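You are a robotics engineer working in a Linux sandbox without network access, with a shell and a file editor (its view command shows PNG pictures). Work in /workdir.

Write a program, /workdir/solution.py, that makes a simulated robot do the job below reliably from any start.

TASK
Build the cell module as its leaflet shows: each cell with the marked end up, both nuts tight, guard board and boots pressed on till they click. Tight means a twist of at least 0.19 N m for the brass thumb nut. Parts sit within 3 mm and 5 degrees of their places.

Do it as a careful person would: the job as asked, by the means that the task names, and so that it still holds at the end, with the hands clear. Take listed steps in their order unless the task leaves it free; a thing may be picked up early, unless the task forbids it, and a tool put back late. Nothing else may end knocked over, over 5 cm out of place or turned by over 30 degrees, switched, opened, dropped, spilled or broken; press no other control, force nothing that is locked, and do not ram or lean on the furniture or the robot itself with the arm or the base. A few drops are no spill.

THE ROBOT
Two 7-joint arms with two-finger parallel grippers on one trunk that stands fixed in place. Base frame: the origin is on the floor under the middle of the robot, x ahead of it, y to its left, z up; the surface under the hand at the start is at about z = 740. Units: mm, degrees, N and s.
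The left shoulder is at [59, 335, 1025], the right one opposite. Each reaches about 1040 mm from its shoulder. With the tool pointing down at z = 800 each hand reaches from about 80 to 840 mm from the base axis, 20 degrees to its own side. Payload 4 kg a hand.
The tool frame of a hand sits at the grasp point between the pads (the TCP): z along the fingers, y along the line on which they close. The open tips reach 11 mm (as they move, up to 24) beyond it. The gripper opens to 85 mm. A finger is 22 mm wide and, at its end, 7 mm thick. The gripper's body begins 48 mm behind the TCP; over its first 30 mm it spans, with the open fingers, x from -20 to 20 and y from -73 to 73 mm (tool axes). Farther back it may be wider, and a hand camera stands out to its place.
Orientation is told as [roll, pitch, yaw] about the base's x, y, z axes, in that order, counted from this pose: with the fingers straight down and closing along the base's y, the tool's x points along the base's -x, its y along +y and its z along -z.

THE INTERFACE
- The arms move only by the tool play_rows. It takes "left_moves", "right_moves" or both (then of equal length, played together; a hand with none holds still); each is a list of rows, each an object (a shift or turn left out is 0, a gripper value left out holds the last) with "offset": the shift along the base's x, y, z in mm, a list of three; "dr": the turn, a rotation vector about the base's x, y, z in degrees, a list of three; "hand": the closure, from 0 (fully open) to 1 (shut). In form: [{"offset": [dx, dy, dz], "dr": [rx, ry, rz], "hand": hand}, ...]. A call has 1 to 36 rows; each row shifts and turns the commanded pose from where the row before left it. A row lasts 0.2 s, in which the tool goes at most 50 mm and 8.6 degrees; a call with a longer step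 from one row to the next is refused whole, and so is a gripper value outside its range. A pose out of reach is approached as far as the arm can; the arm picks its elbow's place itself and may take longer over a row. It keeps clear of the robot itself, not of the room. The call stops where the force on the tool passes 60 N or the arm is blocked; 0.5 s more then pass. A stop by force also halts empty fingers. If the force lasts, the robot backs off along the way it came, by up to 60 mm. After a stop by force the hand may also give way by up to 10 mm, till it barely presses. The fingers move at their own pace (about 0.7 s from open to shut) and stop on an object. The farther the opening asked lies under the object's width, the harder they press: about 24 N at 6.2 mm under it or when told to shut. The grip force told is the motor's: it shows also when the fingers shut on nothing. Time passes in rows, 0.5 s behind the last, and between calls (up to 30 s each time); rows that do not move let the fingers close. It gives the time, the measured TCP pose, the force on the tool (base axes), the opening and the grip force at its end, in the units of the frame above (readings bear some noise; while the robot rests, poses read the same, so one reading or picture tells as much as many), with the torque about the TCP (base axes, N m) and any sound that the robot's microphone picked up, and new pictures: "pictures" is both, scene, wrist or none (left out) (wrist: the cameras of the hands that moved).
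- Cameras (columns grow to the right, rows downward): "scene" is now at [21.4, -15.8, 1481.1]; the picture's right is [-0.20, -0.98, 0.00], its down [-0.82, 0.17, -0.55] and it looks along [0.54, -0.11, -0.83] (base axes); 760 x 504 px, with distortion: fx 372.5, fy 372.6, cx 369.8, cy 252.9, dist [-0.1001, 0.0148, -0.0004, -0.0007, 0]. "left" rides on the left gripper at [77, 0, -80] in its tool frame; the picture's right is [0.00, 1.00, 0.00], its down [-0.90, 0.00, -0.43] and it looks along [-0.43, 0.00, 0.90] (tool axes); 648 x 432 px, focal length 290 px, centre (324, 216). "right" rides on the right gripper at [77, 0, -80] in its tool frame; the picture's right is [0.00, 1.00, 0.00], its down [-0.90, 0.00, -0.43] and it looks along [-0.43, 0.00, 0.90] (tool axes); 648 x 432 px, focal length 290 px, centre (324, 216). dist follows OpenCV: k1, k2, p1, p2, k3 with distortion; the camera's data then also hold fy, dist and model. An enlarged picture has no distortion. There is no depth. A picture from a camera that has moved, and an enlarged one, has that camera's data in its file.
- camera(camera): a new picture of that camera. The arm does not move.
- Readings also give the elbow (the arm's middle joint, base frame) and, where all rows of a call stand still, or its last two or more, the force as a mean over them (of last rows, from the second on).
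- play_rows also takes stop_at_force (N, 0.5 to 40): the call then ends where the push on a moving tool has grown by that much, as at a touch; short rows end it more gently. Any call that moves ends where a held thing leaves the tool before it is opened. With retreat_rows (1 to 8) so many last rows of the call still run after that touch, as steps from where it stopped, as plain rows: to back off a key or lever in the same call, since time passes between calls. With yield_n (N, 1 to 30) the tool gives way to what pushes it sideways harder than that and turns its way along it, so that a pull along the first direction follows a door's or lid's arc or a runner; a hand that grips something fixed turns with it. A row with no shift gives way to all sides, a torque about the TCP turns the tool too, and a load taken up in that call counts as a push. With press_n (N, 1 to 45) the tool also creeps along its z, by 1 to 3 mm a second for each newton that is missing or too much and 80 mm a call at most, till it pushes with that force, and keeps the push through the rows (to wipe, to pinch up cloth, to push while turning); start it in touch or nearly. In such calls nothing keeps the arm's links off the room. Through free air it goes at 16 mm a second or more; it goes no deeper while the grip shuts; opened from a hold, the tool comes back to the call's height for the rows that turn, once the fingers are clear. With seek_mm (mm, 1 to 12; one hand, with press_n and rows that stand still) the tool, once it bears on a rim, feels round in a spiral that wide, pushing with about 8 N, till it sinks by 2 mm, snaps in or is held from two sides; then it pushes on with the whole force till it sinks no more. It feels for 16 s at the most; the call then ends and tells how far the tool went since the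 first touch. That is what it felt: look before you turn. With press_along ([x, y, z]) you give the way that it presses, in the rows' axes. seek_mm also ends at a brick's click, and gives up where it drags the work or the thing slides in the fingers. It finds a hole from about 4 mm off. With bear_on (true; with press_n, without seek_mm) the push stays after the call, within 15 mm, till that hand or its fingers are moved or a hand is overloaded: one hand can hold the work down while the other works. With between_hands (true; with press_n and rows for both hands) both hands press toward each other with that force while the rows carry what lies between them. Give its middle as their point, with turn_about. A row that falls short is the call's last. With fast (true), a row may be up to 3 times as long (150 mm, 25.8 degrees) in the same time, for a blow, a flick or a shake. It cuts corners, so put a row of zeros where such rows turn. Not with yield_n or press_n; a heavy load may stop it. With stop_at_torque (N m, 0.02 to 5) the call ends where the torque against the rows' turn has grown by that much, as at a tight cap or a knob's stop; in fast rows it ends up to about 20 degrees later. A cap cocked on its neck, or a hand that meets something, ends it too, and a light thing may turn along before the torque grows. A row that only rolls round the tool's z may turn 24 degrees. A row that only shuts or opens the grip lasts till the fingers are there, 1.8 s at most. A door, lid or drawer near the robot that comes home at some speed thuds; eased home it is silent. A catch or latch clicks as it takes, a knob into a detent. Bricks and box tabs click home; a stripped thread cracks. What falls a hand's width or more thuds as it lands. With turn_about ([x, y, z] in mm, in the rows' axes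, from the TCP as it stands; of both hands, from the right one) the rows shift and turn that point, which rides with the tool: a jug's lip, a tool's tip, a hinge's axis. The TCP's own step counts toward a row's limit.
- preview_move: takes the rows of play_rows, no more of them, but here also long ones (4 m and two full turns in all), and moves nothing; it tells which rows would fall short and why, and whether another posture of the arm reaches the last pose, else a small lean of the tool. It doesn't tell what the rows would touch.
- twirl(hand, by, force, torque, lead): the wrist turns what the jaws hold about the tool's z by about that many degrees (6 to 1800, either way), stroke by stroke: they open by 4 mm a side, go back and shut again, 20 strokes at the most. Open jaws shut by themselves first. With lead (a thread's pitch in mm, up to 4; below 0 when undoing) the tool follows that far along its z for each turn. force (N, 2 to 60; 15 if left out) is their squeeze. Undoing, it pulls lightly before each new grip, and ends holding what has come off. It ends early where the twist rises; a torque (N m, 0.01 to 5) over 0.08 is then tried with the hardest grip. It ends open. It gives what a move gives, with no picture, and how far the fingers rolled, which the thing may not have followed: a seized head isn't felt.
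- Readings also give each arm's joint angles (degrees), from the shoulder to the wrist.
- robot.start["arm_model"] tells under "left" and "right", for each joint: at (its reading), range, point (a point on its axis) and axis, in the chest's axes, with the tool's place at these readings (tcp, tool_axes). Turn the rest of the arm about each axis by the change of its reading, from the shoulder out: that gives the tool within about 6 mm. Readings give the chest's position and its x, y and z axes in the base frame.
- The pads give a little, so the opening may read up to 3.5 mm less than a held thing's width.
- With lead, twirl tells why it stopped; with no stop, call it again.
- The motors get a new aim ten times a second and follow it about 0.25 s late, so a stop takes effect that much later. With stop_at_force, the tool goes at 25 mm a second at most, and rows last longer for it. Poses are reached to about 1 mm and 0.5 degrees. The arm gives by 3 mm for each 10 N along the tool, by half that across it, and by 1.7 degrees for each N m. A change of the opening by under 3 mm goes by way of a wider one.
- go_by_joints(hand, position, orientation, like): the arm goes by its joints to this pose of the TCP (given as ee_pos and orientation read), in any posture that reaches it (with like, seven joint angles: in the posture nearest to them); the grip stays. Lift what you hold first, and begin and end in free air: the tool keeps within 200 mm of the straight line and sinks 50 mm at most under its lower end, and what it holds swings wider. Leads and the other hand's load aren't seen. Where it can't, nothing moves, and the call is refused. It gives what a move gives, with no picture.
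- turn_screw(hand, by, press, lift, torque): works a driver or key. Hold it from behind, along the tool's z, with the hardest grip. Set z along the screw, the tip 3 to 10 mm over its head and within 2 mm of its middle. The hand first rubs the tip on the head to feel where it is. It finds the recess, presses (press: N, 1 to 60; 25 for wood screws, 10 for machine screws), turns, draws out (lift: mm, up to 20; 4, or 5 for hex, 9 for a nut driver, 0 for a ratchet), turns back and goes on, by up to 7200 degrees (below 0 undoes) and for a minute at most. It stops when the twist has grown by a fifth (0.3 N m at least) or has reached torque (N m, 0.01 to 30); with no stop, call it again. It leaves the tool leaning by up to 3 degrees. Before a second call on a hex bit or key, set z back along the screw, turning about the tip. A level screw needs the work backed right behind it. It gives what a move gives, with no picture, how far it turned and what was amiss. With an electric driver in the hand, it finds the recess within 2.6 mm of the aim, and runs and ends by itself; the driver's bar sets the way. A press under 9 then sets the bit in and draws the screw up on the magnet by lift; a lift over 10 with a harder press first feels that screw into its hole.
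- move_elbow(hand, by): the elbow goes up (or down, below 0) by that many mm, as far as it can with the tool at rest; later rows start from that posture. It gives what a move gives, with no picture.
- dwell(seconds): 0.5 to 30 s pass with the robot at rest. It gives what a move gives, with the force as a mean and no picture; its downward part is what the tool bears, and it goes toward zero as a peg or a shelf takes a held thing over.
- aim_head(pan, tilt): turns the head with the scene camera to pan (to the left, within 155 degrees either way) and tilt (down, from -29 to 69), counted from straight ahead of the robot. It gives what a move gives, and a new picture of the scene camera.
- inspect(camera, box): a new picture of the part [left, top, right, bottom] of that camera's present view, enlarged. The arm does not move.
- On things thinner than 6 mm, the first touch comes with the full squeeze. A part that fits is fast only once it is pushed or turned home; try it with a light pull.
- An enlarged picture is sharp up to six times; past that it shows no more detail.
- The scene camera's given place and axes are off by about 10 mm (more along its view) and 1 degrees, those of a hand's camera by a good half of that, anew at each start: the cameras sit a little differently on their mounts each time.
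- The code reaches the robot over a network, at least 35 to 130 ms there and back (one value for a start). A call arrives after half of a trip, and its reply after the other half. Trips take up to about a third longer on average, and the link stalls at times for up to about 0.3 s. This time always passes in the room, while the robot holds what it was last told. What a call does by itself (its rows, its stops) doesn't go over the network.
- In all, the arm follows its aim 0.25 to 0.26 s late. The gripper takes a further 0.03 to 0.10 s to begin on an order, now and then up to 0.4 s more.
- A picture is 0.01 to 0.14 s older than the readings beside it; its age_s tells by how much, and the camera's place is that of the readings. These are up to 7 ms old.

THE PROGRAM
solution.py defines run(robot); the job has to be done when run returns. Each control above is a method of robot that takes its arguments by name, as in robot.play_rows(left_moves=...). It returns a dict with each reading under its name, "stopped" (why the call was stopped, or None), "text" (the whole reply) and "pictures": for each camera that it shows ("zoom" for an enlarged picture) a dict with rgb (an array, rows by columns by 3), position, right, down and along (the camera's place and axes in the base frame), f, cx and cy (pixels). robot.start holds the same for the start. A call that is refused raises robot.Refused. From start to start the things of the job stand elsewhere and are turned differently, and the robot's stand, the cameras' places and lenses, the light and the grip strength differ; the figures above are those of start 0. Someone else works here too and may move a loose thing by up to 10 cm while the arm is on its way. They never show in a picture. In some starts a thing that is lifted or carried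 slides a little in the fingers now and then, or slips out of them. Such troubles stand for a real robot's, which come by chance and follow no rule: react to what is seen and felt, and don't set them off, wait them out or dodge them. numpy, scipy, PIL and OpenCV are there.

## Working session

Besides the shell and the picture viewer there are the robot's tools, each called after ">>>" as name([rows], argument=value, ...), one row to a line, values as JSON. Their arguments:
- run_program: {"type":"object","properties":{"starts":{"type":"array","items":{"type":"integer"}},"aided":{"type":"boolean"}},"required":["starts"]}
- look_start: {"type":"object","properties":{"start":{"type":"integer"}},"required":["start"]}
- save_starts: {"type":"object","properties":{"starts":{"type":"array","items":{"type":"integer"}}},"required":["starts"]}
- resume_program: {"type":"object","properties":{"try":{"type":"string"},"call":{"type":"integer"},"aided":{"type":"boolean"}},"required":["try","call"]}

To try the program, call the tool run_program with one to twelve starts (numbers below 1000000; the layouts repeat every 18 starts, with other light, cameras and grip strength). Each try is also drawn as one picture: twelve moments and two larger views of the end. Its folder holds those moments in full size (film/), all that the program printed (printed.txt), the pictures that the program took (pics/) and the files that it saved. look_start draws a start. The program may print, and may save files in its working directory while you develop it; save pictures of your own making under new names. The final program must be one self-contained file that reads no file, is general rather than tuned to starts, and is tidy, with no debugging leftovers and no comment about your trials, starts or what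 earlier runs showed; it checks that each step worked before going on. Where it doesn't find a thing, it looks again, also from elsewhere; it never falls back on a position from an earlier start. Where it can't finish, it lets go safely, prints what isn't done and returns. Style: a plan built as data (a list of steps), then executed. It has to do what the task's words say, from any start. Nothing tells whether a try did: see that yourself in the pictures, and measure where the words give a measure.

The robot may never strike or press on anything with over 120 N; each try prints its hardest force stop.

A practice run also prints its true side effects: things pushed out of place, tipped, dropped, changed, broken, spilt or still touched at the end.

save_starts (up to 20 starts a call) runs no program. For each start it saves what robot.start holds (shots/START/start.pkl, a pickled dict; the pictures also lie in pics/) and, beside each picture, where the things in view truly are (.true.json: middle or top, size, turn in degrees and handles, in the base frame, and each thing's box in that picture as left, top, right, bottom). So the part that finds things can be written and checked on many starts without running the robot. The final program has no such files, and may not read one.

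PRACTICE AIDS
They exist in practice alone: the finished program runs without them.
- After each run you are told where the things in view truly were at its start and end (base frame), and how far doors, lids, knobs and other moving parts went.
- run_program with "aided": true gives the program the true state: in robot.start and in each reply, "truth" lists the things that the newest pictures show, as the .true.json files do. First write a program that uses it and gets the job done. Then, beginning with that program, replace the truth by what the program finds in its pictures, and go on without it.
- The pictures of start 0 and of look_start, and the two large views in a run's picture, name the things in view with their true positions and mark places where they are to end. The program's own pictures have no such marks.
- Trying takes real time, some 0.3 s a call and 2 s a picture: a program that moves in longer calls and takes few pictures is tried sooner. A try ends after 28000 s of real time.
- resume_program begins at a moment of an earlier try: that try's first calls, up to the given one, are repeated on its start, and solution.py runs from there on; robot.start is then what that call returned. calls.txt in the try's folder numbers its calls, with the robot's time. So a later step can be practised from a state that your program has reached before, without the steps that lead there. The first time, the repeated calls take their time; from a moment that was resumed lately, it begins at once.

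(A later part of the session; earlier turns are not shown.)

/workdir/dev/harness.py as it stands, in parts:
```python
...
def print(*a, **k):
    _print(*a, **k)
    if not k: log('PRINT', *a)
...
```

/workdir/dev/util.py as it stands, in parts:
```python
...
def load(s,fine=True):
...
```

>>> run_program(starts=[37,38,42,43,45,46,48,50,51,52,67,71], aided=true)

```text
start 37: the program ran to its end; ended at 1249 s after 485 calls; force stops 0; side effects: none; picture: runs/021_start37/film.png
truly, at the start (base frame, mm): module base middle [462.0, -115.0, 798.0], turned 92.0 degrees; temperature sensor middle [713.0, 142.0, 769.0], turned -164.0 degrees; teal cell middle [349.0, 226.0, 775.0], turned 126.0 degrees; teal cell middle [631.0, 123.0, 781.0], turned 83.0 degrees; teal cell middle [559.0, 191.0, 781.0], turned -177.0 degrees; teal cell middle [718.0, 244.0, 781.0], turned -130.0 degrees; teal cell middle [612.0, 190.0, 781.0], turned -83.0 degrees; teal cell middle [665.0, 244.0, 781.0], turned -36.0 degrees; teal cell middle [612.0, 245.0, 781.0], turned 11.0 degrees; teal cell middle [718.0, 189.0, 781.0], turned 58.0 degrees; spacer sleeve middle [599.0, -129.0, 771.0], turned -15.0 degrees; spacer sleeve middle [654.0, -227.0, 771.0], turned 176.0 degrees; upper cell holder middle [784.0, 53.0, 760.0], turned -91.0 degrees; copper bus plate middle [683.0, 89.0, 757.0], turned -91.0 degrees; copper bus plate middle [682.0, 4.0, 757.0], turned -91.0 degrees; clamp cover middle [748.0, -164.0, 764.0], turned 83.0 degrees
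truly, at the end (base frame, mm): module base middle [461.0, -116.0, 798.0], turned 91.0 degrees; temperature sensor middle [462.0, -116.0, 778.0], turned 102.0 degrees; teal cell middle [440.0, -102.0, 789.0], turned 133.0 degrees; teal cell middle [483.0, -157.0, 792.0], turned 138.0 degrees; teal cell middle [441.0, -130.0, 789.0], turned -167.0 degrees; teal cell middle [481.0, -73.0, 791.0], turned 105.0 degrees; teal cell middle [441.0, -158.0, 789.0], turned -38.0 degrees; teal cell middle [482.0, -101.0, 791.0], turned 9.0 degrees; teal cell middle [482.0, -129.0, 792.0], turned 57.0 degrees; teal cell middle [439.0, -74.0, 789.0], turned 129.0 degrees; spacer sleeve middle [463.0, -188.0, 780.0], turned -172.0 degrees; spacer sleeve middle [460.0, -43.0, 780.0], turned -5.0 degrees; upper cell holder middle [459.0, -116.0, 819.0], turned 92.0 degrees; copper bus plate middle [458.0, -144.0, 826.0], turned -88.0 degrees; copper bus plate middle [457.0, -88.0, 826.0], turned -89.0 degrees; clamp cover middle [458.0, -116.0, 834.0], turned -89.0 degrees
The module is built.

start 38: the program ran to its end; ended at 36 s after 17 calls; force stops 0; side effects: none; picture: runs/021_start38/film.png
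truly, at the start (base frame, mm): module base middle [393.0, 67.0, 798.0], turned -103.0 degrees; temperature sensor middle [503.0, 7.0, 769.0], turned 52.0 degrees; teal cell middle [445.0, 255.0, 775.0], turned 65.0 degrees; teal cell middle [616.0, 200.0, 781.0], turned 137.0 degrees; teal cell middle [510.0, 200.0, 781.0], turned -176.0 degrees; teal cell middle [669.0, 255.0, 781.0], turned -129.0 degrees; teal cell middle [589.0, -49.0, 781.0], turned -94.0 degrees; teal cell middle [616.0, 255.0, 781.0], turned -35.0 degrees; teal cell middle [563.0, 255.0, 781.0], turned 12.0 degrees; teal cell middle [669.0, 200.0, 781.0], turned 59.0 degrees; spacer sleeve middle [496.0, -37.0, 771.0], turned 33.0 degrees; spacer sleeve middle [571.0, 5.0, 771.0], turned -90.0 degrees; upper cell holder middle [737.0, 65.0, 760.0], turned -90.0 degrees; copper bus plate middle [635.0, 100.0, 757.0], turned -90.0 degrees; copper bus plate middle [635.0, 15.0, 757.0], turned -90.0 degrees; clamp cover middle [736.0, -164.0, 764.0], turned -111.0 degrees
truly, at the end (base frame, mm): module base middle [393.0, 67.0, 798.0], turned -103.0 degrees; temperature sensor middle [503.0, 7.0, 769.0], turned 52.0 degrees; teal cell middle [445.0, 255.0, 775.0], turned 65.0 degrees; teal cell middle [616.0, 200.0, 781.0], turned 137.0 degrees; teal cell middle [510.0, 200.0, 781.0], turned -176.0 degrees; teal cell middle [669.0, 255.0, 781.0], turned -129.0 degrees; teal cell middle [589.0, -49.0, 781.0], turned -94.0 degrees; teal cell middle [616.0, 255.0, 781.0], turned -35.0 degrees; teal cell middle [563.0, 255.0, 781.0], turned 12.0 degrees; teal cell middle [669.0, 200.0, 781.0], turned 59.0 degrees; spacer sleeve middle [496.0, -37.0, 771.0], turned 33.0 degrees; spacer sleeve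 middle [571.0, 5.0, 771.0], turned -90.0 degrees; upper cell holder middle [737.0, 65.0, 760.0], turned -90.0 degrees; copper bus plate middle [635.0, 100.0, 757.0], turned -90.0 degrees; copper bus plate middle [635.0, 15.0, 757.0], turned -90.0 degrees; clamp cover middle [736.0, -164.0, 764.0], turned -111.0 degrees
Stopped: the left arm fell short by 95 mm (out of reach). Not done: temperature sensor, cell with + up, cell with + up, cell with + up, cell with + up, cell with - up, cell with - up, cell with - up, cell with - up, spacer sleeve, spacer sleeve, upper holder, bus plate, bus plate, clamp cover, thumb nut, thumb nut, guard board, red boot, black boot.

start 42: the program ran to its end; ended at 1828 s after 656 calls; force stops 0; side effects: none; picture: runs/021_start42/film.png
truly, at the start (base frame, mm): module base middle [508.0, -58.0, 801.0], turned 76.0 degrees; temperature sensor middle [834.0, 200.0, 763.0], turned -95.0 degrees; teal cell middle [384.0, 97.0, 775.0], turned -73.0 degrees; teal cell middle [616.0, 100.0, 781.0], turned 137.0 degrees; teal cell middle [510.0, 100.0, 781.0], turned -176.0 degrees; teal cell middle [669.0, 155.0, 781.0], turned -129.0 degrees; teal cell middle [563.0, 100.0, 781.0], turned -82.0 degrees; teal cell middle [616.0, 155.0, 781.0], turned -35.0 degrees; teal cell middle [563.0, 155.0, 781.0], turned 12.0 degrees; teal cell middle [669.0, 100.0, 781.0], turned 59.0 degrees; spacer sleeve middle [625.0, -391.0, 765.0], turned 32.0 degrees; spacer sleeve middle [422.0, -256.0, 765.0], turned -1.0 degrees; upper cell holder middle [737.0, -35.0, 760.0], turned -90.0 degrees; copper bus plate middle [635.0, 0.0, 757.0], turned -90.0 degrees; copper bus plate middle [635.0, -85.0, 757.0], turned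 -90.0 degrees; clamp cover middle [739.0, -235.0, 764.0], turned 76.0 degrees
truly, at the end (base frame, mm): module base middle [508.0, -59.0, 801.0], turned 76.0 degrees; temperature sensor middle [509.0, -58.0, 781.0], turned 161.0 degrees; teal cell middle [519.0, -104.0, 793.0], turned 172.0 degrees; teal cell middle [478.0, -94.0, 793.0], turned 121.0 degrees; teal cell middle [525.0, -77.0, 793.0], turned 174.0 degrees; teal cell middle [539.0, -23.0, 793.0], turned 114.0 degrees; teal cell middle [491.0, -40.0, 793.0], turned -143.0 degrees; teal cell middle [532.0, -50.0, 793.0], turned -29.0 degrees; teal cell middle [485.0, -67.0, 793.0], turned -70.0 degrees; teal cell middle [498.0, -13.0, 793.0], turned 71.0 degrees; spacer sleeve middle [491.0, -129.0, 783.0], turned -72.0 degrees; spacer sleeve middle [526.0, 11.0, 783.0], turned 38.0 degrees; upper cell holder middle [509.0, -59.0, 822.0], turned -104.0 degrees; copper bus plate middle [502.0, -86.0, 829.0], turned -104.0 degrees; copper bus plate middle [516.0, -31.0, 829.0], turned -104.0 degrees; clamp cover middle [509.0, -59.0, 837.0], turned 76.0 degrees
bus plate: the plate slipped out of the fingers
clamp cover: the right hand has met something
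thumb nut: the nut is not seen on its post
The module is built.

start 43: the program ran to its end; ended at 1333 s after 504 calls; force stops 0; side effects: none; picture: runs/021_start43/film.png
truly, at the start (base frame, mm): module base middle [438.0, -6.0, 798.0], turned 105.0 degrees; temperature sensor middle [567.0, -81.0, 769.0], turned -3.0 degrees; teal cell middle [441.0, 194.0, 775.0], turned -31.0 degrees; teal cell middle [616.0, 150.0, 781.0], turned 137.0 degrees; teal cell middle [510.0, 150.0, 781.0], turned -176.0 degrees; teal cell middle [669.0, 205.0, 781.0], turned -129.0 degrees; teal cell middle [569.0, 31.0, 781.0], turned -158.0 degrees; teal cell middle [616.0, 205.0, 781.0], turned -35.0 degrees; teal cell middle [563.0, 205.0, 781.0], turned 12.0 degrees; teal cell middle [669.0, 150.0, 781.0], turned 59.0 degrees; spacer sleeve middle [712.0, -320.0, 771.0], turned 164.0 degrees; spacer sleeve middle [675.0, -217.0, 771.0], turned 147.0 degrees; upper cell holder middle [737.0, 15.0, 760.0], turned -90.0 degrees; copper bus plate middle [635.0, 50.0, 757.0], turned -90.0 degrees; copper bus plate middle [635.0, -35.0, 757.0], turned -90.0 degrees; clamp cover middle [472.0, -252.0, 761.0], turned 18.0 degrees
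truly, at the end (base frame, mm): module base middle [437.0, -6.0, 798.0], turned 104.0 degrees; temperature sensor middle [438.0, -6.0, 778.0], turned 40.0 degrees; teal cell middle [413.0, 2.0, 789.0], turned 144.0 degrees; teal cell middle [454.0, 13.0, 791.0], turned -174.0 degrees; teal cell middle [447.0, 40.0, 791.0], turned -170.0 degrees; teal cell middle [406.0, 30.0, 789.0], turned 176.0 degrees; teal cell middle [468.0, -41.0, 792.0], turned -110.0 degrees; teal cell middle [427.0, -52.0, 790.0], turned 151.0 degrees; teal cell middle [461.0, -14.0, 791.0], turned -9.0 degrees; teal cell middle [420.0, -25.0, 790.0], turned -29.0 degrees; spacer sleeve middle [455.0, -75.0, 781.0], turned -125.0 degrees; spacer sleeve middle [420.0, 64.0, 779.0], turned -154.0 degrees; upper cell holder middle [436.0, -6.0, 820.0], turned 105.0 degrees; copper bus plate middle [428.0, 21.0, 826.0], turned -76.0 degrees; copper bus plate middle [442.0, -32.0, 827.0], turned -75.0 degrees; clamp cover middle [435.0, -6.0, 835.0], turned 105.0 degrees
black boot: the black boot sits askew in the fingers
The module is built.

start 45: the program ran to its end; ended at 1261 s after 494 calls; force stops 0; side effects: none; picture: runs/021_start45/film.png
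truly, at the start (base frame, mm): module base middle [487.0, 34.0, 798.0], turned -175.0 degrees; temperature sensor middle [462.0, 119.0, 763.0], turned 71.0 degrees; teal cell middle [566.0, 202.0, 781.0], turned 90.0 degrees; teal cell middle [668.0, 104.0, 781.0], turned -90.0 degrees; teal cell middle [566.0, 147.0, 781.0], turned -176.0 degrees; teal cell middle [725.0, 203.0, 781.0], turned -129.0 degrees; teal cell middle [619.0, 147.0, 781.0], turned -82.0 degrees; teal cell middle [672.0, 202.0, 781.0], turned -35.0 degrees; teal cell middle [619.0, 202.0, 781.0], turned 12.0 degrees; teal cell middle [725.0, 148.0, 781.0], turned 59.0 degrees; spacer sleeve middle [392.0, -252.0, 765.0], turned 81.0 degrees; spacer sleeve middle [562.0, -186.0, 771.0], turned 124.0 degrees; upper cell holder middle [786.0, -10.0, 760.0], turned -87.0 degrees; copper bus plate middle [692.0, 47.0, 757.0], turned -90.0 degrees; copper bus plate middle [692.0, -38.0, 757.0], turned -90.0 degrees; clamp cover middle [794.0, -202.0, 764.0], turned -90.0 degrees
truly, at the end (base frame, mm): module base middle [487.0, 34.0, 798.0], turned -175.0 degrees; temperature sensor middle [487.0, 34.0, 778.0], turned -140.0 degrees; teal cell middle [475.0, 12.0, 790.0], turned 4.0 degrees; teal cell middle [471.0, 54.0, 790.0], turned -138.0 degrees; teal cell middle [502.0, 14.0, 791.0], turned 103.0 degrees; teal cell middle [443.0, 51.0, 789.0], turned 10.0 degrees; teal cell middle [527.0, 59.0, 791.0], turned -37.0 degrees; teal cell middle [531.0, 16.0, 791.0], turned 44.0 degrees; teal cell middle [499.0, 56.0, 791.0], turned -42.0 degrees; teal cell middle [447.0, 9.0, 789.0], turned -105.0 degrees; spacer sleeve middle [416.0, 28.0, 778.0], turned -138.0 degrees; spacer sleeve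 middle [559.0, 40.0, 782.0], turned 152.0 degrees; upper cell holder middle [486.0, 34.0, 820.0], turned -175.0 degrees; copper bus plate middle [457.0, 31.0, 825.0], turned 5.0 degrees; copper bus plate middle [514.0, 37.0, 827.0], turned -175.0 degrees; clamp cover middle [486.0, 34.0, 835.0], turned 5.0 degrees
The module is built.

start 46: the program ran to its end; ended at 1441 s after 542 calls; force stops 0; side effects: none; picture: runs/021_start46/film.png
truly, at the start (base frame, mm): module base middle [418.0, -89.0, 798.0], turned 155.0 degrees; temperature sensor middle [656.0, 102.0, 769.0], turned 64.0 degrees; teal cell middle [289.0, 165.0, 775.0], turned 71.0 degrees; teal cell middle [608.0, 111.0, 781.0], turned 176.0 degrees; teal cell middle [513.0, 146.0, 781.0], turned -176.0 degrees; teal cell middle [672.0, 201.0, 781.0], turned -129.0 degrees; teal cell middle [530.0, 103.0, 781.0], turned 29.0 degrees; teal cell middle [619.0, 201.0, 781.0], turned -35.0 degrees; teal cell middle [566.0, 201.0, 781.0], turned 12.0 degrees; teal cell middle [672.0, 146.0, 781.0], turned 59.0 degrees; spacer sleeve middle [651.0, -348.0, 767.0], turned -10.0 degrees; spacer sleeve middle [755.0, -321.0, 771.0], turned -115.0 degrees; upper cell holder middle [747.0, 25.0, 760.0], turned 93.0 degrees; copper bus plate middle [638.0, 46.0, 757.0], turned -90.0 degrees; copper bus plate middle [638.0, -39.0, 757.0], turned -90.0 degrees; clamp cover middle [766.0, -194.0, 764.0], turned 98.0 degrees
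truly, at the end (base frame, mm): module base middle [417.0, -89.0, 798.0], turned 155.0 degrees; temperature sensor middle [418.0, -89.0, 778.0], turned -170.0 degrees; teal cell middle [464.0, -88.0, 791.0], turned -97.0 degrees; teal cell middle [388.0, -52.0, 789.0], turned -121.0 degrees; teal cell middle [420.0, -114.0, 791.0], turned -137.0 degrees; teal cell middle [446.0, -126.0, 791.0], turned -49.0 degrees; teal cell middle [413.0, -64.0, 790.0], turned -64.0 degrees; teal cell middle [439.0, -76.0, 791.0], turned 38.0 degrees; teal cell middle [370.0, -90.0, 789.0], turned 46.0 degrees; spacer sleeve middle [352.0, -58.0, 778.0], turned 159.0 degrees; upper cell holder middle [416.0, -88.0, 820.0], turned -25.0 degrees; copper bus plate middle [391.0, -77.0, 825.0], turned -26.0 degrees; copper bus plate middle [442.0, -101.0, 827.0], turned 155.0 degrees; clamp cover middle [416.0, -88.0, 835.0], turned 155.0 degrees; brass thumb nut middle [481.0, -119.0, 852.0], turned -52.0 degrees; brass thumb nut middle [351.0, -58.0, 848.0], turned -103.0 degrees
clamp cover: the cover slipped out of the fingers
red boot: the red boot slipped out of the fingers
black boot: the left arm fell short by 479 mm (out of reach)
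black boot: the left arm fell short by 79 mm (out of reach)
black boot: the left arm fell short by 79 mm (out of reach)
black boot: the left arm fell short by 80 mm (out of reach)
black boot: the left arm fell short by 81 mm (out of reach)
black boot: the left arm fell short by 81 mm (out of reach)
black boot: the left arm fell short by 82 mm (out of reach)
black boot: the left arm fell short by 82 mm (out of reach)
Stopped: 8 attempts at the black boot have failed. Not done: black boot.
The hands are not parked: the left arm fell short by 82 mm (out of reach).

start 48: the program ran to its end; ended at 3414 s after 1289 calls; force stops 0; side effects: none; picture: runs/021_start48/film.png
truly, at the start (base frame, mm): module base middle [465.0, -83.0, 798.0], turned 35.0 degrees; temperature sensor middle [765.0, -102.0, 769.0], turned 31.0 degrees; teal cell middle [475.0, 192.0, 751.0], turned 90.0 degrees; teal cell middle [637.0, 107.0, 781.0], turned 163.0 degrees; teal cell middle [560.0, 150.0, 781.0], turned -176.0 degrees; teal cell middle [719.0, 205.0, 781.0], turned -129.0 degrees; teal cell middle [590.0, 103.0, 781.0], turned 95.0 degrees; teal cell middle [666.0, 205.0, 781.0], turned -35.0 degrees; teal cell middle [613.0, 205.0, 781.0], turned 12.0 degrees; teal cell middle [719.0, 150.0, 781.0], turned 59.0 degrees; spacer sleeve middle [463.0, 90.0, 765.0], turned 121.0 degrees; spacer sleeve middle [440.0, -282.0, 765.0], turned -129.0 degrees; upper cell holder middle [787.0, 15.0, 760.0], turned -90.0 degrees; copper bus plate middle [685.0, 50.0, 757.0], turned -90.0 degrees; copper bus plate middle [685.0, -35.0, 757.0], turned -90.0 degrees; clamp cover middle [783.0, -230.0, 764.0], turned -103.0 degrees
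truly, at the end (base frame, mm): module base middle [465.0, -83.0, 798.0], turned 35.0 degrees; teal cell middle [465.0, -57.0, 791.0], turned 132.0 degrees; teal cell middle [419.0, -90.0, 789.0], turned -15.0 degrees; teal cell middle [466.0, -108.0, 790.0], turned 143.0 degrees; teal cell middle [442.0, -74.0, 790.0], turned 112.0 degrees; teal cell middle [443.0, -124.0, 789.0], turned -179.0 degrees; teal cell middle [488.0, -92.0, 791.0], turned 1.0 degrees; teal cell middle [608.0, 281.0, 750.0], turned -82.0 degrees; teal cell middle [512.0, -76.0, 792.0], turned -121.0 degrees; spacer sleeve middle [463.0, 90.0, 765.0], turned 121.0 degrees; spacer sleeve middle [440.0, -282.0, 765.0], turned -129.0 degrees; upper cell holder middle [787.0, 15.0, 760.0], turned -90.0 degrees; copper bus plate middle [685.0, 50.0, 757.0], turned -90.0 degrees; copper bus plate middle [685.0, -35.0, 757.0], turned -90.0 degrees; clamp cover middle [783.0, -230.0, 764.0], turned -103.0 degrees; brass thumb nut middle [561.0, -269.0, 753.0], turned 110.0 degrees
cell with - up: the cell slipped out of the fingers
cell with - up: no cell is in sight
cell with - up: no cell is in sight
cell with - up: no cell is in sight
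cell with - up: the right arm fell short by 41 mm (out of reach)
cell with - up: the right arm fell short by 22 mm (out of reach)
cell with - up: the right arm fell short by 23 mm (out of reach)
cell with - up: the right arm fell short by 23 mm (out of reach)
cell with - up: the right arm fell short by 29 mm (out of reach)
Stopped: 8 attempts at the cell with - up have failed. Not done: cell with - up, spacer sleeve, spacer sleeve, upper holder, bus plate, bus plate, clamp cover, thumb nut, thumb nut, guard board, red boot, black boot.

start 50: the program ran to its end; ended at 1504 s after 547 calls; force stops 0; side effects: none; picture: runs/021_start50/film.png
truly, at the start (base frame, mm): module base middle [420.0, 53.0, 798.0], turned -38.0 degrees; temperature sensor middle [513.0, 312.0, 769.0], turned 46.0 degrees; teal cell middle [413.0, 338.0, 751.0], turned -93.0 degrees; teal cell middle [616.0, 250.0, 781.0], turned 137.0 degrees; teal cell middle [510.0, 250.0, 781.0], turned -176.0 degrees; teal cell middle [669.0, 305.0, 781.0], turned -129.0 degrees; teal cell middle [563.0, 250.0, 781.0], turned -82.0 degrees; teal cell middle [616.0, 305.0, 781.0], turned -35.0 degrees; teal cell middle [563.0, 305.0, 781.0], turned 12.0 degrees; teal cell middle [669.0, 250.0, 781.0], turned 59.0 degrees; spacer sleeve middle [808.0, -110.0, 765.0], turned 59.0 degrees; spacer sleeve middle [678.0, -58.0, 771.0], turned 74.0 degrees; upper cell holder middle [737.0, 115.0, 760.0], turned -90.0 degrees; copper bus plate middle [635.0, 150.0, 757.0], turned -90.0 degrees; copper bus plate middle [635.0, 65.0, 757.0], turned -90.0 degrees; clamp cover middle [737.0, -100.0, 764.0], turned -90.0 degrees
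truly, at the end (base frame, mm): module base middle [419.0, 53.0, 798.0], turned -37.0 degrees; temperature sensor middle [420.0, 52.0, 778.0], turned 84.0 degrees; teal cell middle [443.0, 61.0, 791.0], turned -91.0 degrees; teal cell middle [373.0, 61.0, 789.0], turned -121.0 degrees; teal cell middle [421.0, 77.0, 790.0], turned 71.0 degrees; teal cell middle [440.0, 10.0, 792.0], turned 135.0 degrees; teal cell middle [417.0, 27.0, 791.0], turned -39.0 degrees; teal cell middle [399.0, 95.0, 789.0], turned 50.0 degrees; teal cell middle [395.0, 44.0, 790.0], turned 19.0 degrees; teal cell middle [465.0, 43.0, 792.0], turned 27.0 degrees; spacer sleeve middle [477.0, 8.0, 782.0], turned -147.0 degrees; spacer sleeve middle [363.0, 96.0, 778.0], turned -69.0 degrees; upper cell holder middle [419.0, 53.0, 820.0], turned -38.0 degrees; copper bus plate middle [396.0, 70.0, 826.0], turned -37.0 degrees; copper bus plate middle [441.0, 35.0, 827.0], turned -38.0 degrees; clamp cover middle [418.0, 53.0, 835.0], turned -38.0 degrees
cell with + up: the left hand has met something
The module is built.

start 51: the program ran to its end; ended at 1332 s after 541 calls; force stops 0; side effects: none; picture: runs/021_start51/film.png
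truly, at the start (base frame, mm): module base middle [575.0, 10.0, 801.0], turned -90.0 degrees; temperature sensor middle [829.0, 202.0, 769.0], turned -163.0 degrees; teal cell middle [363.0, 204.0, 775.0], turned 114.0 degrees; teal cell middle [666.0, 200.0, 781.0], turned 137.0 degrees; teal cell middle [560.0, 200.0, 781.0], turned -176.0 degrees; teal cell middle [719.0, 255.0, 781.0], turned -129.0 degrees; teal cell middle [592.0, 156.0, 781.0], turned -3.0 degrees; teal cell middle [666.0, 255.0, 781.0], turned -35.0 degrees; teal cell middle [613.0, 255.0, 781.0], turned 12.0 degrees; teal cell middle [719.0, 200.0, 781.0], turned 59.0 degrees; spacer sleeve middle [596.0, -222.0, 771.0], turned 21.0 degrees; spacer sleeve middle [493.0, -204.0, 765.0], turned 36.0 degrees; upper cell holder middle [787.0, 65.0, 760.0], turned -90.0 degrees; copper bus plate middle [685.0, 100.0, 757.0], turned -90.0 degrees; copper bus plate middle [685.0, 15.0, 757.0], turned -90.0 degrees; clamp cover middle [787.0, -150.0, 764.0], turned -90.0 degrees
truly, at the end (base frame, mm): module base middle [576.0, 10.0, 801.0], turned -90.0 degrees; temperature sensor middle [576.0, 10.0, 781.0], turned -104.0 degrees; teal cell middle [597.0, -4.0, 793.0], turned 177.0 degrees; teal cell middle [555.0, -4.0, 793.0], turned 156.0 degrees; teal cell middle [596.0, 24.0, 793.0], turned 135.0 degrees; teal cell middle [555.0, -32.0, 793.0], turned 154.0 degrees; teal cell middle [597.0, 52.0, 793.0], turned 17.0 degrees; teal cell middle [555.0, 52.0, 793.0], turned -83.0 degrees; teal cell middle [555.0, 24.0, 793.0], turned -53.0 degrees; teal cell middle [596.0, -32.0, 793.0], turned 66.0 degrees; spacer sleeve middle [576.0, 82.0, 783.0], turned -33.0 degrees; spacer sleeve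 middle [575.0, -62.0, 783.0], turned 79.0 degrees; upper cell holder middle [576.0, 9.0, 822.0], turned 90.0 degrees; copper bus plate middle [575.0, 37.0, 829.0], turned -90.0 degrees; copper bus plate middle [576.0, -19.0, 829.0], turned -90.0 degrees; clamp cover middle [575.0, 10.0, 837.0], turned -90.0 degrees
red boot: the red boot is not seen in its seat
The module is built.

start 52: the program ran to its end; ended at 1345 s after 528 calls; force stops 0; side effects: none; picture: runs/021_start52/film.png
truly, at the start (base frame, mm): module base middle [447.0, 0.0, 799.0], turned -36.0 degrees; temperature sensor middle [786.0, -130.0, 769.0], turned -73.0 degrees; teal cell middle [313.0, 140.0, 775.0], turned -143.0 degrees; teal cell middle [616.0, 150.0, 781.0], turned 137.0 degrees; teal cell middle [510.0, 150.0, 781.0], turned -176.0 degrees; teal cell middle [669.0, 205.0, 781.0], turned -129.0 degrees; teal cell middle [563.0, 150.0, 781.0], turned -82.0 degrees; teal cell middle [616.0, 205.0, 781.0], turned -35.0 degrees; teal cell middle [563.0, 205.0, 781.0], turned 12.0 degrees; teal cell middle [669.0, 150.0, 781.0], turned 59.0 degrees; spacer sleeve middle [730.0, -315.0, 771.0], turned 44.0 degrees; spacer sleeve middle [637.0, -343.0, 765.0], turned 3.0 degrees; upper cell holder middle [737.0, 15.0, 760.0], turned -90.0 degrees; copper bus plate middle [635.0, 50.0, 757.0], turned -90.0 degrees; copper bus plate middle [635.0, -35.0, 757.0], turned -90.0 degrees; clamp cover middle [737.0, -200.0, 764.0], turned -90.0 degrees
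truly, at the end (base frame, mm): module base middle [446.0, 1.0, 799.0], turned -36.0 degrees; temperature sensor middle [447.0, 1.0, 779.0], turned 87.0 degrees; teal cell middle [445.0, -24.0, 791.0], turned -175.0 degrees; teal cell middle [422.0, -8.0, 790.0], turned -110.0 degrees; teal cell middle [447.0, 26.0, 791.0], turned -151.0 degrees; teal cell middle [400.0, 9.0, 789.0], turned -45.0 degrees; teal cell middle [424.0, 43.0, 790.0], turned 124.0 degrees; teal cell middle [468.0, -41.0, 792.0], turned 17.0 degrees; teal cell middle [492.0, -7.0, 792.0], turned 2.0 degrees; spacer sleeve middle [505.0, -41.0, 783.0], turned -101.0 degrees; spacer sleeve middle [388.0, 44.0, 779.0], turned -104.0 degrees; upper cell holder middle [445.0, 1.0, 820.0], turned 144.0 degrees; copper bus plate middle [421.0, 18.0, 826.0], turned -36.0 degrees; copper bus plate middle [467.0, -15.0, 828.0], turned -36.0 degrees; clamp cover middle [445.0, 1.0, 835.0], turned -37.0 degrees; brass thumb nut middle [386.0, 44.0, 849.0], turned -99.0 degrees
red boot: the red boot is not seen in its seat
The module is built.

start 67: the program ran to its end; ended at 1454 s after 550 calls; force stops 0; side effects: none; picture: runs/021_start67/film.png
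truly, at the start (base frame, mm): module base middle [442.0, -21.0, 799.0], turned -156.0 degrees; temperature sensor middle [805.0, 74.0, 763.0], turned -173.0 degrees; teal cell middle [281.0, 145.0, 775.0], turned -82.0 degrees; teal cell middle [599.0, -68.0, 781.0], turned 24.0 degrees; teal cell middle [510.0, 200.0, 781.0], turned -176.0 degrees; teal cell middle [669.0, 255.0, 781.0], turned -129.0 degrees; teal cell middle [563.0, 200.0, 781.0], turned -82.0 degrees; teal cell middle [616.0, 255.0, 781.0], turned -35.0 degrees; teal cell middle [563.0, 255.0, 781.0], turned 12.0 degrees; teal cell middle [669.0, 200.0, 781.0], turned 59.0 degrees; spacer sleeve middle [679.0, -293.0, 765.0], turned -137.0 degrees; spacer sleeve middle [466.0, -251.0, 771.0], turned 126.0 degrees; upper cell holder middle [737.0, 65.0, 760.0], turned -90.0 degrees; copper bus plate middle [635.0, 100.0, 757.0], turned -90.0 degrees; copper bus plate middle [635.0, 15.0, 757.0], turned -90.0 degrees; clamp cover middle [737.0, -150.0, 764.0], turned -90.0 degrees
truly, at the end (base frame, mm): module base middle [443.0, -21.0, 799.0], turned -157.0 degrees; temperature sensor middle [443.0, -21.0, 779.0], turned 52.0 degrees; teal cell middle [489.0, -23.0, 792.0], turned 101.0 degrees; teal cell middle [447.0, 4.0, 791.0], turned 124.0 degrees; teal cell middle [412.0, -57.0, 790.0], turned -162.0 degrees; teal cell middle [473.0, 15.0, 792.0], turned -6.0 degrees; teal cell middle [422.0, -7.0, 790.0], turned -9.0 degrees; teal cell middle [464.0, -35.0, 791.0], turned -82.0 degrees; teal cell middle [396.0, -19.0, 789.0], turned 35.0 degrees; spacer sleeve middle [377.0, -50.0, 778.0], turned -36.0 degrees; spacer sleeve middle [509.0, 7.0, 783.0], turned 170.0 degrees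; upper cell holder middle [441.0, -21.0, 820.0], turned -157.0 degrees; copper bus plate middle [415.0, -32.0, 826.0], turned -157.0 degrees; copper bus plate middle [466.0, -11.0, 827.0], turned -157.0 degrees; clamp cover middle [441.0, -21.0, 835.0], turned 23.0 degrees; brass thumb nut middle [375.0, -50.0, 848.0], turned -75.0 degrees
red boot: the red boot is no longer where it was
The module is built.

start 71: the program ran to its end; ended at 1557 s after 593 calls; force stops 0; side effects: none; picture: runs/021_start71/film.png
truly, at the start (base frame, mm): module base middle [505.0, -41.0, 798.0], turned -73.0 degrees; temperature sensor middle [725.0, 109.0, 769.0], turned -64.0 degrees; teal cell middle [561.0, 231.0, 781.0], turned -30.0 degrees; teal cell middle [683.0, 54.0, 781.0], turned 87.0 degrees; teal cell middle [610.0, 150.0, 781.0], turned -176.0 degrees; teal cell middle [769.0, 205.0, 781.0], turned -129.0 degrees; teal cell middle [667.0, 11.0, 781.0], turned 86.0 degrees; teal cell middle [716.0, 205.0, 781.0], turned -35.0 degrees; teal cell middle [663.0, 205.0, 781.0], turned 12.0 degrees; teal cell middle [769.0, 150.0, 781.0], turned 59.0 degrees; spacer sleeve middle [491.0, -320.0, 765.0], turned -79.0 degrees; spacer sleeve middle [665.0, -237.0, 771.0], turned -139.0 degrees; upper cell holder middle [837.0, 15.0, 760.0], turned -90.0 degrees; copper bus plate middle [735.0, 50.0, 757.0], turned -90.0 degrees; copper bus plate middle [735.0, -35.0, 757.0], turned -90.0 degrees; clamp cover middle [837.0, -200.0, 764.0], turned -90.0 degrees
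truly, at the end (base frame, mm): module base middle [505.0, -40.0, 798.0], turned -73.0 degrees; temperature sensor middle [505.0, -41.0, 778.0], turned 152.0 degrees; teal cell middle [472.0, -6.0, 789.0], turned -113.0 degrees; teal cell middle [529.0, -48.0, 791.0], turned -146.0 degrees; teal cell middle [480.0, -33.0, 790.0], turned -180.0 degrees; teal cell middle [497.0, -87.0, 791.0], turned 166.0 degrees; teal cell middle [489.0, -60.0, 790.0], turned -176.0 degrees; teal cell middle [513.0, 6.0, 789.0], turned -73.0 degrees; teal cell middle [521.0, -21.0, 790.0], turned -30.0 degrees; teal cell middle [537.0, -74.0, 791.0], turned -24.0 degrees; spacer sleeve middle [484.0, 28.0, 778.0], turned 82.0 degrees; spacer sleeve middle [526.0, -109.0, 782.0], turned -6.0 degrees; upper cell holder middle [505.0, -40.0, 820.0], turned -73.0 degrees; copper bus plate middle [496.0, -13.0, 825.0], turned 107.0 degrees; copper bus plate middle [512.0, -66.0, 827.0], turned -73.0 degrees; clamp cover middle [504.0, -39.0, 835.0], turned -73.0 degrees
temperature sensor: the sensor slipped out of the fingers
guard board: the board slipped out of the fingers
The module is built.
```

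```bash
cd /workdir; cut -c1-1800 runs/021_start38/out.txt | head -20; python - <<'E'
import pickle,numpy as np
np.set_printoptions(suppress=True,precision=2,linewidth=200)
m=pickle.load(open('shots/15/start.pkl','rb'))['arm_model']
for h in m:
    print(h)
    if isinstance(m[h],dict):
        for k,v in m[h].items(): print(' ',k,np.round(v,3).tolist())
E
```

```text
  #1 t4 l 17 [-63.6 219.1 74.6] F [0.2 0.3 -0.] w85.3 [96. -34. 85. 90. 34. 93. 81.] 
  #2 t8 r 17 [-41.2 -376.1 11.4] F [0. -0.3 -0.] w85.3 [-34. 10. -9. 88. 2. 82. 116.] 
  #10 t18 l 30 [176.2 -288. -75.] F [-0. -0. 0.] w85.3 [159. -25. 137. 91. 20. 54. -118.] 
  #12 t26 l 36 [55. -88.7 1.7] F [0.2 -0.1 0.1] w85.3 [164. -55. 93. 74. 67. 85. 92.] 
  #14 t29 l 12 [-262.2 45. 6.1] F [-0.7 0.3 -0.2] w85.3 [148. -39. 76. 109. 46. 86. 69.] 
  #16 t32 l 19 [103.8 -162.1 -3.6] F [-0.3 0. 0.7] w85.3 [175. -45. 96. 86. 48. 96. 27.] 
SHORT [422.7 81.1 1017.1] [475.65 2.42 1014.21] (np.float64(439.8020696919472), np.float64(67.98647155020174), np.float64(-94.78562580884085)) (np.float64(656.2827422317611), np.float64(100.44091338316628), np.float64(-7.1403641683410575)) "time: 32.1\nleft_ee_pos: [422.7, 81.1, 1017.1]\nleft_orientation: [0.2, -9.3, 74.9]\nleft_ft_force: [-0.3, 0.0, 0.7]\nleft_ft_torque: [-0.02, -0.01, -0.01]\nleft_opening: 85.3\nleft_finger_force: 0.1\nleft_joint angles: [175.4, -44.7, 96.4, 86.3, 48.4, 96.5, 27.0]\nleft_elbow: [351.7, 343.2, 1330.3]\nleft hand out of reach, approached as far as the arm can: row 9 (row 9: joint 1 at its end (1 is at the shoulder); short by 8.0 mm and 3.0 degrees)\nright_ee_pos: [401.2, -504.1, 1084.4]\nright_orientation: [0.1, -0.1, -90.0]\nright_ft_force: [-0.5, -0.2, -0.7]\nright_ft_torque: [-0.03, 0.02, -0.04]\nright_opening: 85.3\nright_finger_force: 0.1\nright_joint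 angles: [-34.2, 10.1, -8.6, 88.3, 1.6, 81.6, 115.6]\nright_elbow: [114.7, -374.3, 1440.2]\nleft joints allow a turn about the tools z of: [150.0, -200.0]\nchest position: [0.0, 0.0, 1024.7]\nchest axes: [[1.0, 0.0, 0.0], [0.0, 1.0, 0.0], [0.0, 0.0, 1.0]]\nhead pan, tilt: [3.2, 54.2]"
PRINT Stopped: the left arm fell short by 95 mm (out of reach). Not done: temperature sensor, cell with + up, cell with + up, cell with + up, cell with + up, cell with - up, cell with - up, cell with - up, cell with - up, spacer sleeve, spacer sleeve, upper holder, bus plate, bus plate, clamp cover, thumb nut, thumb nut, guard board, red boot, black boot.
  #17 t36 l 16 [-19. 415. 67.6] F [-0.2 0.6 0.4] w85.3 [101. -47. 72. 90. 45. 104. 66.] 
CRASH Traceback (most recent call last):
  File "solution.py", line 1658, in run
    _run(robot); after(LOG[B])
                 ~~~~~^^^^^^^^^^
  File "solution.py", line 1663, in after
    b = B.bench; arm = B.rig.arms[int(b.base.centre[1] < 0)]
                                      ^^^^^^
  File "solution.py", line 981, in base
    return self.module[0]
           ~~~~~~~~~~~^^^
IndexError: list index out of range
left
  at [-5.31, 13.13, -33.97, 87.8, 7.37, 81.33, 150.9]
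  range [[-175.0, 175.0], [-126.0, 126.0], [-175.0, 175.0], [2.0, 145.0], [-175.0, 175.0], [-117.0, 117.0], [-175.0, 175.0]]
  point [[60.0, 330.0, -128.4], [59.5, 335.4, 0.0], [106.5, 346.1, 204.9], [151.1, 345.0, 410.6], [328.2, 239.3, 380.0], [419.7, 188.2, 364.0], [419.6, 188.1, 196.5]]
  axis [[0.0, 0.0, -1.0], [-0.093, 0.996, 0.0], [0.226, 0.021, 0.974], [0.465, 0.876, -0.127], [0.864, -0.48, -0.151], [0.486, 0.874, -0.0], [-0.0, -0.0, -1.0]]Traceback (most recent call last):
  File "<stdin>", line 7, in <module>
    return _wrapfunc(a, 'round', decimals=decimals, out=out)
    return _wrapit(obj, method, *args, **kwds)
    result = getattr(arr, method)(*args, **kwds)
numpy._core._exceptions._UFuncOutputCastingError: Cannot cast ufunc 'multiply' output from dtype('float64') to dtype('bool') with casting rule 'same_kind'
```

```bash
cd /workdir && grep -B5 -A3 -m1 "^SHORT" runs/021_start46/out.txt | cut -c1-420; grep -B3 -m2 "fell short" runs/021_start48/out.txt | cut -c1-420; grep -c SHORT runs/021*/out.txt
```

```text
STATE 19 call 530 real 1936s cpu 146s
STEP 19 black boot
MOVE black boot[672. -204. 755.]2 12r w18 d9.5 10/10 to [521. -109. 762.]
  #531 t1420 l 36 [72.5 465.5 215.8] F [0.4 0.5 0.4] w23.0 [19. 55. -86. 145. -85. -95. -104.] 
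  #532 t1421 l 8 [8.8 56.4 26.2] F [1.1 -0.3 0.1] w23.0 
SHORT [332.5 72.7 890.5] [399.5 505.5 1084.8] (np.float64(289.4000046478338), np.float64(69.38908525937862), np.float64(-10.542889845886576)) (np.float64(530.1228936893466), np.float64(83.63423415606636), np.float64(-100.80732844308406)) "time: 1420.6\nleft_ee_pos: [332.5, 72.7, 890.5]\nleft_orientation: [32.3, -28.3, -68.5]\nleft_ft_force: [1.1, -0.3, 0.1]\nleft_ft_torque: [0.01, -0.01, 0.0]\nleft_opening: 23.0\nlef
PRINT black boot: the left arm fell short by 479 mm (out of reach)
  #533 t1428 l 36 [67. 432.8 194.3] F [0.1 0. 0.4] w23.0 [-61. 68. -134. 103. -121. -118. 175.] 
  #534 t1428 l 1 [0. 0. 0.] F [0.1 -0.3 -0.7] w23.0 
MOVE cell[772. -455. 863.]9 83r w21 d6.0 51/30 to [326. -235. 750.]
  #1267 t3349 r 15 [32.1 -218.4 -13.6] F [-0.5 0.2 0.7] w31.2 [-175. -67. -98. 67. -107. 99. 102.] 
SHORT [759.1 -426.9 954.6] [765.54 -467.18 950.92] (np.float64(660.9729646486616), np.float64(75.74012183224386), np.float64(16.129487963892995)) (np.float64(641.4353251483388), np.float64(58.10245531409223), np.float64(89.72297245616457)) "time: 3349.4\nleft_ee_pos: [398.6, 504.6, 1083.4]\nleft_orientation: [0.1, -0.1, 90.1]\nleft_ft_force: [-0.3, 0.5, -1.1]\nleft_ft_torque: [-0.01, 0.01, 0.03]\nleft_opening: 85.1\n
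PRINT cell with - up: the right arm fell short by 41 mm (out of reach)
  #1268 t3354 r 17 [-362.5 -77.4 130.3] F [-0.2 -0.1 0.3] w31.2 [-154. -32. -87. 88. -32. 94. 155.] 
  #1269 t3357 r 13 [279.2 -13.9 -136.4] F [0.1 -1.2 -0.7] w85.2 [-175. -47. -115. 82. -71. 74. 175.] 
SHORT [655.7 -512.6 959.7] [675.47 -515.35 949.87] (np.float64(530.4928652656231), np.float64(83.90740703431523), np.float64(100.50540182711791)) (np.float64(557.131787418008), np.float64(39.014844939518824), np.float64(132.49751881470226)) "time: 3357.0\nleft_ee_pos: [398.7, 504.6, 1083.3]\nleft_orientation: [0.1, -0.1, 90.1]\nleft_ft_force: [0.0, 1.0, 0.0]\nleft_ft_torque: [-0.02, 0.01, 0.03]\nleft_opening: 85.1\nl
PRINT cell with - up: the right arm fell short by 22 mm (out of reach)
runs/021_start37/out.txt:0
runs/021_start38/out.txt:1
runs/021_start42/out.txt:0
runs/021_start43/out.txt:0
runs/021_start45/out.txt:0
runs/021_start46/out.txt:10
runs/021_start48/out.txt:5
runs/021_start50/out.txt:0
runs/021_start51/out.txt:0
runs/021_start52/out.txt:0
runs/021_start67/out.txt:0
runs/021_start71/out.txt:0
```

```bash
cd /workdir && W=150 ./lg 021_start46 18 19 | grep -v "module edges\|fit_module" | sed -n '1,12p;20,70p'; python - <<'E'
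import pickle,numpy as np,glob
for s in range(18):
    m=pickle.load(open(f'shots/{s}/start.pkl','rb')); print(s,*[np.round(m[k]).astype(int).tolist() for k in ('left_ee_pos','left_joint angles','right_ee_pos','right_joint angles')])
print(m['arm_model']['right'])
E
```

```text
STEP 18 red boot
MOVE red boot[638. -195. 757.]4 19r w18 d6.5 14/20 to [338. -23. 756.]
  #486 t1312 r 33 [231.3 -109.2 -104.] F [0. 0.2 -1.] w27.9 [15. 60. 19. 51. -24. 84. -36.] 
  fit114 grip red boot at [637.8 -194.3 756.7] moved [-0.24 0.28 -0.] [0. -0. 0.] agree [0.53 0.96 68.]
  #488 t1314 r 6 [-1.6 1.5 -27.4] {stop_at_force: 6} F [0.2 0.2 0.] w27.9 
  #489 t1315 r 6 [-0.6 -2.3 -27.1] {stop_at_force: 6} F [0.9 0.4 -0.6] w27.9 
  #490 t1316 r 1 [1.1 -0.8 -0.7] {stop_at_force: 6} F [0.8 0. 0.4] w27.9 
  #491 t1318 r 3 [0. 0. 0.] F [-0.9 0.3 1.4] w18.1 
  #492 t1319 r 5 [0. 0. 25.] F [0. -0.1 0.2] w18.1 L[-244.7 0.5 19.2][2.1 -2.4 178.7] 
  #493 t1323 r 36 [-313.6 179.9 30.1] F [-1. 0.9 0.8] w8.2 L[-129.6 -11.1 134.1][6.9 13.5 -120.6] [27. 36. 9. 82. -8. 66. 9.] STOP stopped in row 16 (
  #494 t1325 r 3 [0. 0. 0.] F [0.2 -0.3 0.2] w18.3 
PRINT red boot: the red boot slipped out of the fingers
  fit116 take_stock red boot at [535.3 -136.4 886.5] moved [1.29 -1.56 -5.04] [-0.65 11.81 15.83] agree [0.1 0. 338.]
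STOCK 506 5 gone [red boot[535. -136. 886.]10] new [red boot[592. -140. 755.]83] missing [] 
MOVE red boot[592. -140. 755.]83 78l w18 d4.5 36/50 to [338. -23. 756.]
  #507 t1374 r 16 [-104.8 -397.6 105.3] F [-0.2 -0.5 0.4] w85.3 [-38. 10. -12. 90. 2. 81. 116.] 
  #508 t1375 r 3 [1.9 -0.5 3.9] F [-0. -0.2 0.2] w85.3 
  #509 t1381 l 22 [190.6 -628.4 -255.] F [0. -0. -0.3] w28.4 [17. 64. -22. 55. -18. 58. 102.] 
  fit117 grip red boot at [591.8 -139.8 754.7] moved [0.09 0.52 -0.] [-0. 0. 0.74] agree [0.61 0.99 59.]
  #511 t1383 l 6 [2.7 0.6 -26.8] {stop_at_force: 6} F [-0.3 0.5 0.2] w28.4 
  #512 t1385 l 6 [3. -2.6 -27.1] {stop_at_force: 6} F [-0.9 0. -0.6] w28.4 
  #513 t1385 l 1 [2.1 -1.5 0.4] {stop_at_force: 6} F [0.9 0.1 0.5] w28.4 
  #514 t1386 l 1 [-0.8 -0.4 -1.3] {stop_at_force: 6} F [0.1 0.7 -0.8] w28.4 
  #515 t1388 l 4 [0. 0. 0.] {press_n: 3} F [-0.9 0.8 1.8] w28.8 
  #516 t1389 l 3 [0. 0. 0.] F [-1.1 1.1 3.] w18.1 
  #517 t1391 l 5 [0. 0. 25.] F [-0.2 -0. -0.2] w18.1 L[-180.6 -18.2 27.6][-0.4 -83.1 23.5] 
  #518 t1399 l 36 [-215.2 85.9 113.9] F [0.2 0.7 0.] w18.1 L[32.5 -34.8 142.1][5.1 34. -46.1] [59. 21. -2. 129. -72. -22. -85.] 
  #519 t1403 l 15 [-62.5 24.9 -84.] F [-0.1 -0.4 -0.4] w18.1 L[101. -26.5 62.4][0. -0.1 -0.3] [72. 42. -14. 137. -70. -58. -175.] 
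  fit118 measure_load red boot at [338.7 -22.4 812.2] moved [2.18 -1.09 -0.69] [0.43 1.46 -0.02] agree [0.64 0.82 59.]
  #522 t1405 l 4 [-0.9 -0.2 -22.6] F [-0.3 -0.2 0.3] w18.1 L[101.5 -26.8 38.2][-0.1 -0.1 -0.2] 
  #523 t1406 l 3 [0.1 -1.1 -3.6] F [0. 0.2 -0.2] w18.1 L[100.5 -25.7 34.3][0.4 0.1 0.3] 
  #524 t1408 l 4 [0. 0. 0.] {press_n: 8} F [0.4 -0.2 0.5] w18.1 L[100.3 -26. 23.5][0.4 0.1 0.3] 
  #525 t1409 l 4 [0. 0. 0.] {press_n: 8} F [-0.7 0.9 5.1] w18.1 L[99.9 -25.9 17.1][1. 0.1 0.4] {heard: snap}
  #526 t1410 l 4 [0. 0. 0.] {press_n: 6} F [-0.9 1.4 6.4] w18.1 L[100. -25.9 17.1][0.8 0.1 0.3] 
  #527 t1411 l 1 [-0.2 0.3 1.3] F [0.8 -2. 4.1] w18.1 
  #528 t1413 l 3 [0. 0. 0.] F [0.1 0.2 0.] w23.0 
  #529 t1415 l 7 [-1.6 1. 60.] F [-0.2 0. -0.2] w23.0 
  fit121 watch red boot at [338.3 -22.9 766.3] moved [-0.01 -0.04 0.19] [0.01 -0. -0.] agree [0.45 0.99 61.]
STATE 19 call 530 real 1936s cpu 146s
0 [507, 196, 1026] [-7, 27, -37, 81, 16, 78, 149] [412, -204, 1076] [-28, 18, -64, 90, 16, 82, 143]
1 [491, 234, 1020] [-23, 29, -56, 86, 24, 77, 145] [516, -171, 1044] [-7, 31, -45, 75, 21, 83, 144]
2 [565, 335, 997] [-33, 44, -66, 76, 40, 85, 150] [437, -143, 1062] [-2, 20, -40, 84, 13, 80, 142]
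3 [537, 81, 991] [12, 37, -30, 69, 18, 78, 140] [449, -306, 1064] [-48, 35, -87, 89, 35, 89, 140]
4 [444, 118, 1049] [0, 24, -42, 83, 16, 80, 137] [466, -279, 1078] [-39, 32, -78, 83, 31, 90, 143]
5 [516, 169, 1011] [-5, 31, -40, 79, 20, 77, 144] [497, -221, 1034] [-23, 32, -62, 82, 29, 82, 140]
6 [452, 85, 1039] [18, 23, -22, 80, 9, 78, 140] [452, -301, 1074] [-46, 33, -85, 87, 33, 90, 142]
7 [438, 140, 1053] [3, 19, -34, 85, 11, 79, 143] [424, -178, 1065] [-18, 20, -56, 88, 16, 81, 141]
8 [420, 187, 1070] [-25, 22, -66, 88, 20, 83, 137] [432, -158, 1097] [-7, 18, -44, 81, 12, 86, 143]
9 [431, 162, 1088] [0, 16, -33, 83, 9, 84, 147] [432, -159, 1100] [-7, 18, -44, 80, 12, 87, 143]
10 [440, 134, 1083] [6, 18, -30, 80, 9, 84, 144] [482, -251, 1006] [-31, 34, -69, 90, 33, 78, 139]
11 [426, 174, 1091] [-1, 14, -31, 84, 7, 84, 150] [432, -156, 1055] [-6, 19, -44, 87, 13, 79, 142]
12 [446, 112, 1059] [7, 22, -33, 81, 12, 81, 140] [484, -247, 1062] [-29, 30, -66, 82, 27, 86, 144]
13 [520, 159, 1027] [-1, 30, -36, 76, 18, 80, 146] [506, -198, 1017] [-14, 31, -51, 82, 24, 78, 142]
14 [457, 293, 1036] [-17, 16, -29, 92, 8, 74, 167] [509, -191, 1046] [-12, 30, -50, 77, 23, 83, 144]
15 [420, 188, 1079] [-5, 13, -34, 88, 7, 81, 151] [421, -184, 1093] [-14, 16, -48, 85, 12, 84, 146]
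16 [530, 259, 993] [-25, 37, -60, 83, 32, 78, 144] [512, -184, 1034] [-11, 31, -49, 78, 23, 81, 143]
17 [440, 134, 1072] [9, 18, -25, 82, 8, 82, 146] [505, -202, 1048] [-14, 29, -49, 78, 21, 82, 146]
{'at': [-13.52, 28.7, -48.77, 78.15, 21.36, 82.55, 145.58], 'range': [[-175.0, 175.0], [-126.0, 126.0], [-175.0, 175.0], [2.0, 145.0], [-175.0, 175.0], [-117.0, 117.0], [-175.0, 175.0]], 'point': [[60.0, -330.0, -128.4], [58.7, -335.2, 0.0], [155.5, -365.0, 184.5], [250.6, -383.6, 371.4], [418.0, -261.7, 346.6], [504.5, -202.2, 332.9], [504.5, -202.1, 165.4]], 'axis': [[0.0, 0.0, 1.0], [0.2338, 0.9723, 0.0], [-0.4669, 0.1123, -0.8772], [-0.4874, 0.795, 0.3612], [-0.818, -0.5604, 0.1297], [-0.5652, 0.825, 0.0], [0.0, 0.0, 1.0]], 'slides': [False, False, False, False, False, False, False], 'tcp': [504.5, -202.1, 23.4], 'tool_axes': [[-1.0, 0.0001, 0.0], [0.0001, 1.0, 0.0], [0.0, 0.0, -1.0]]}
```

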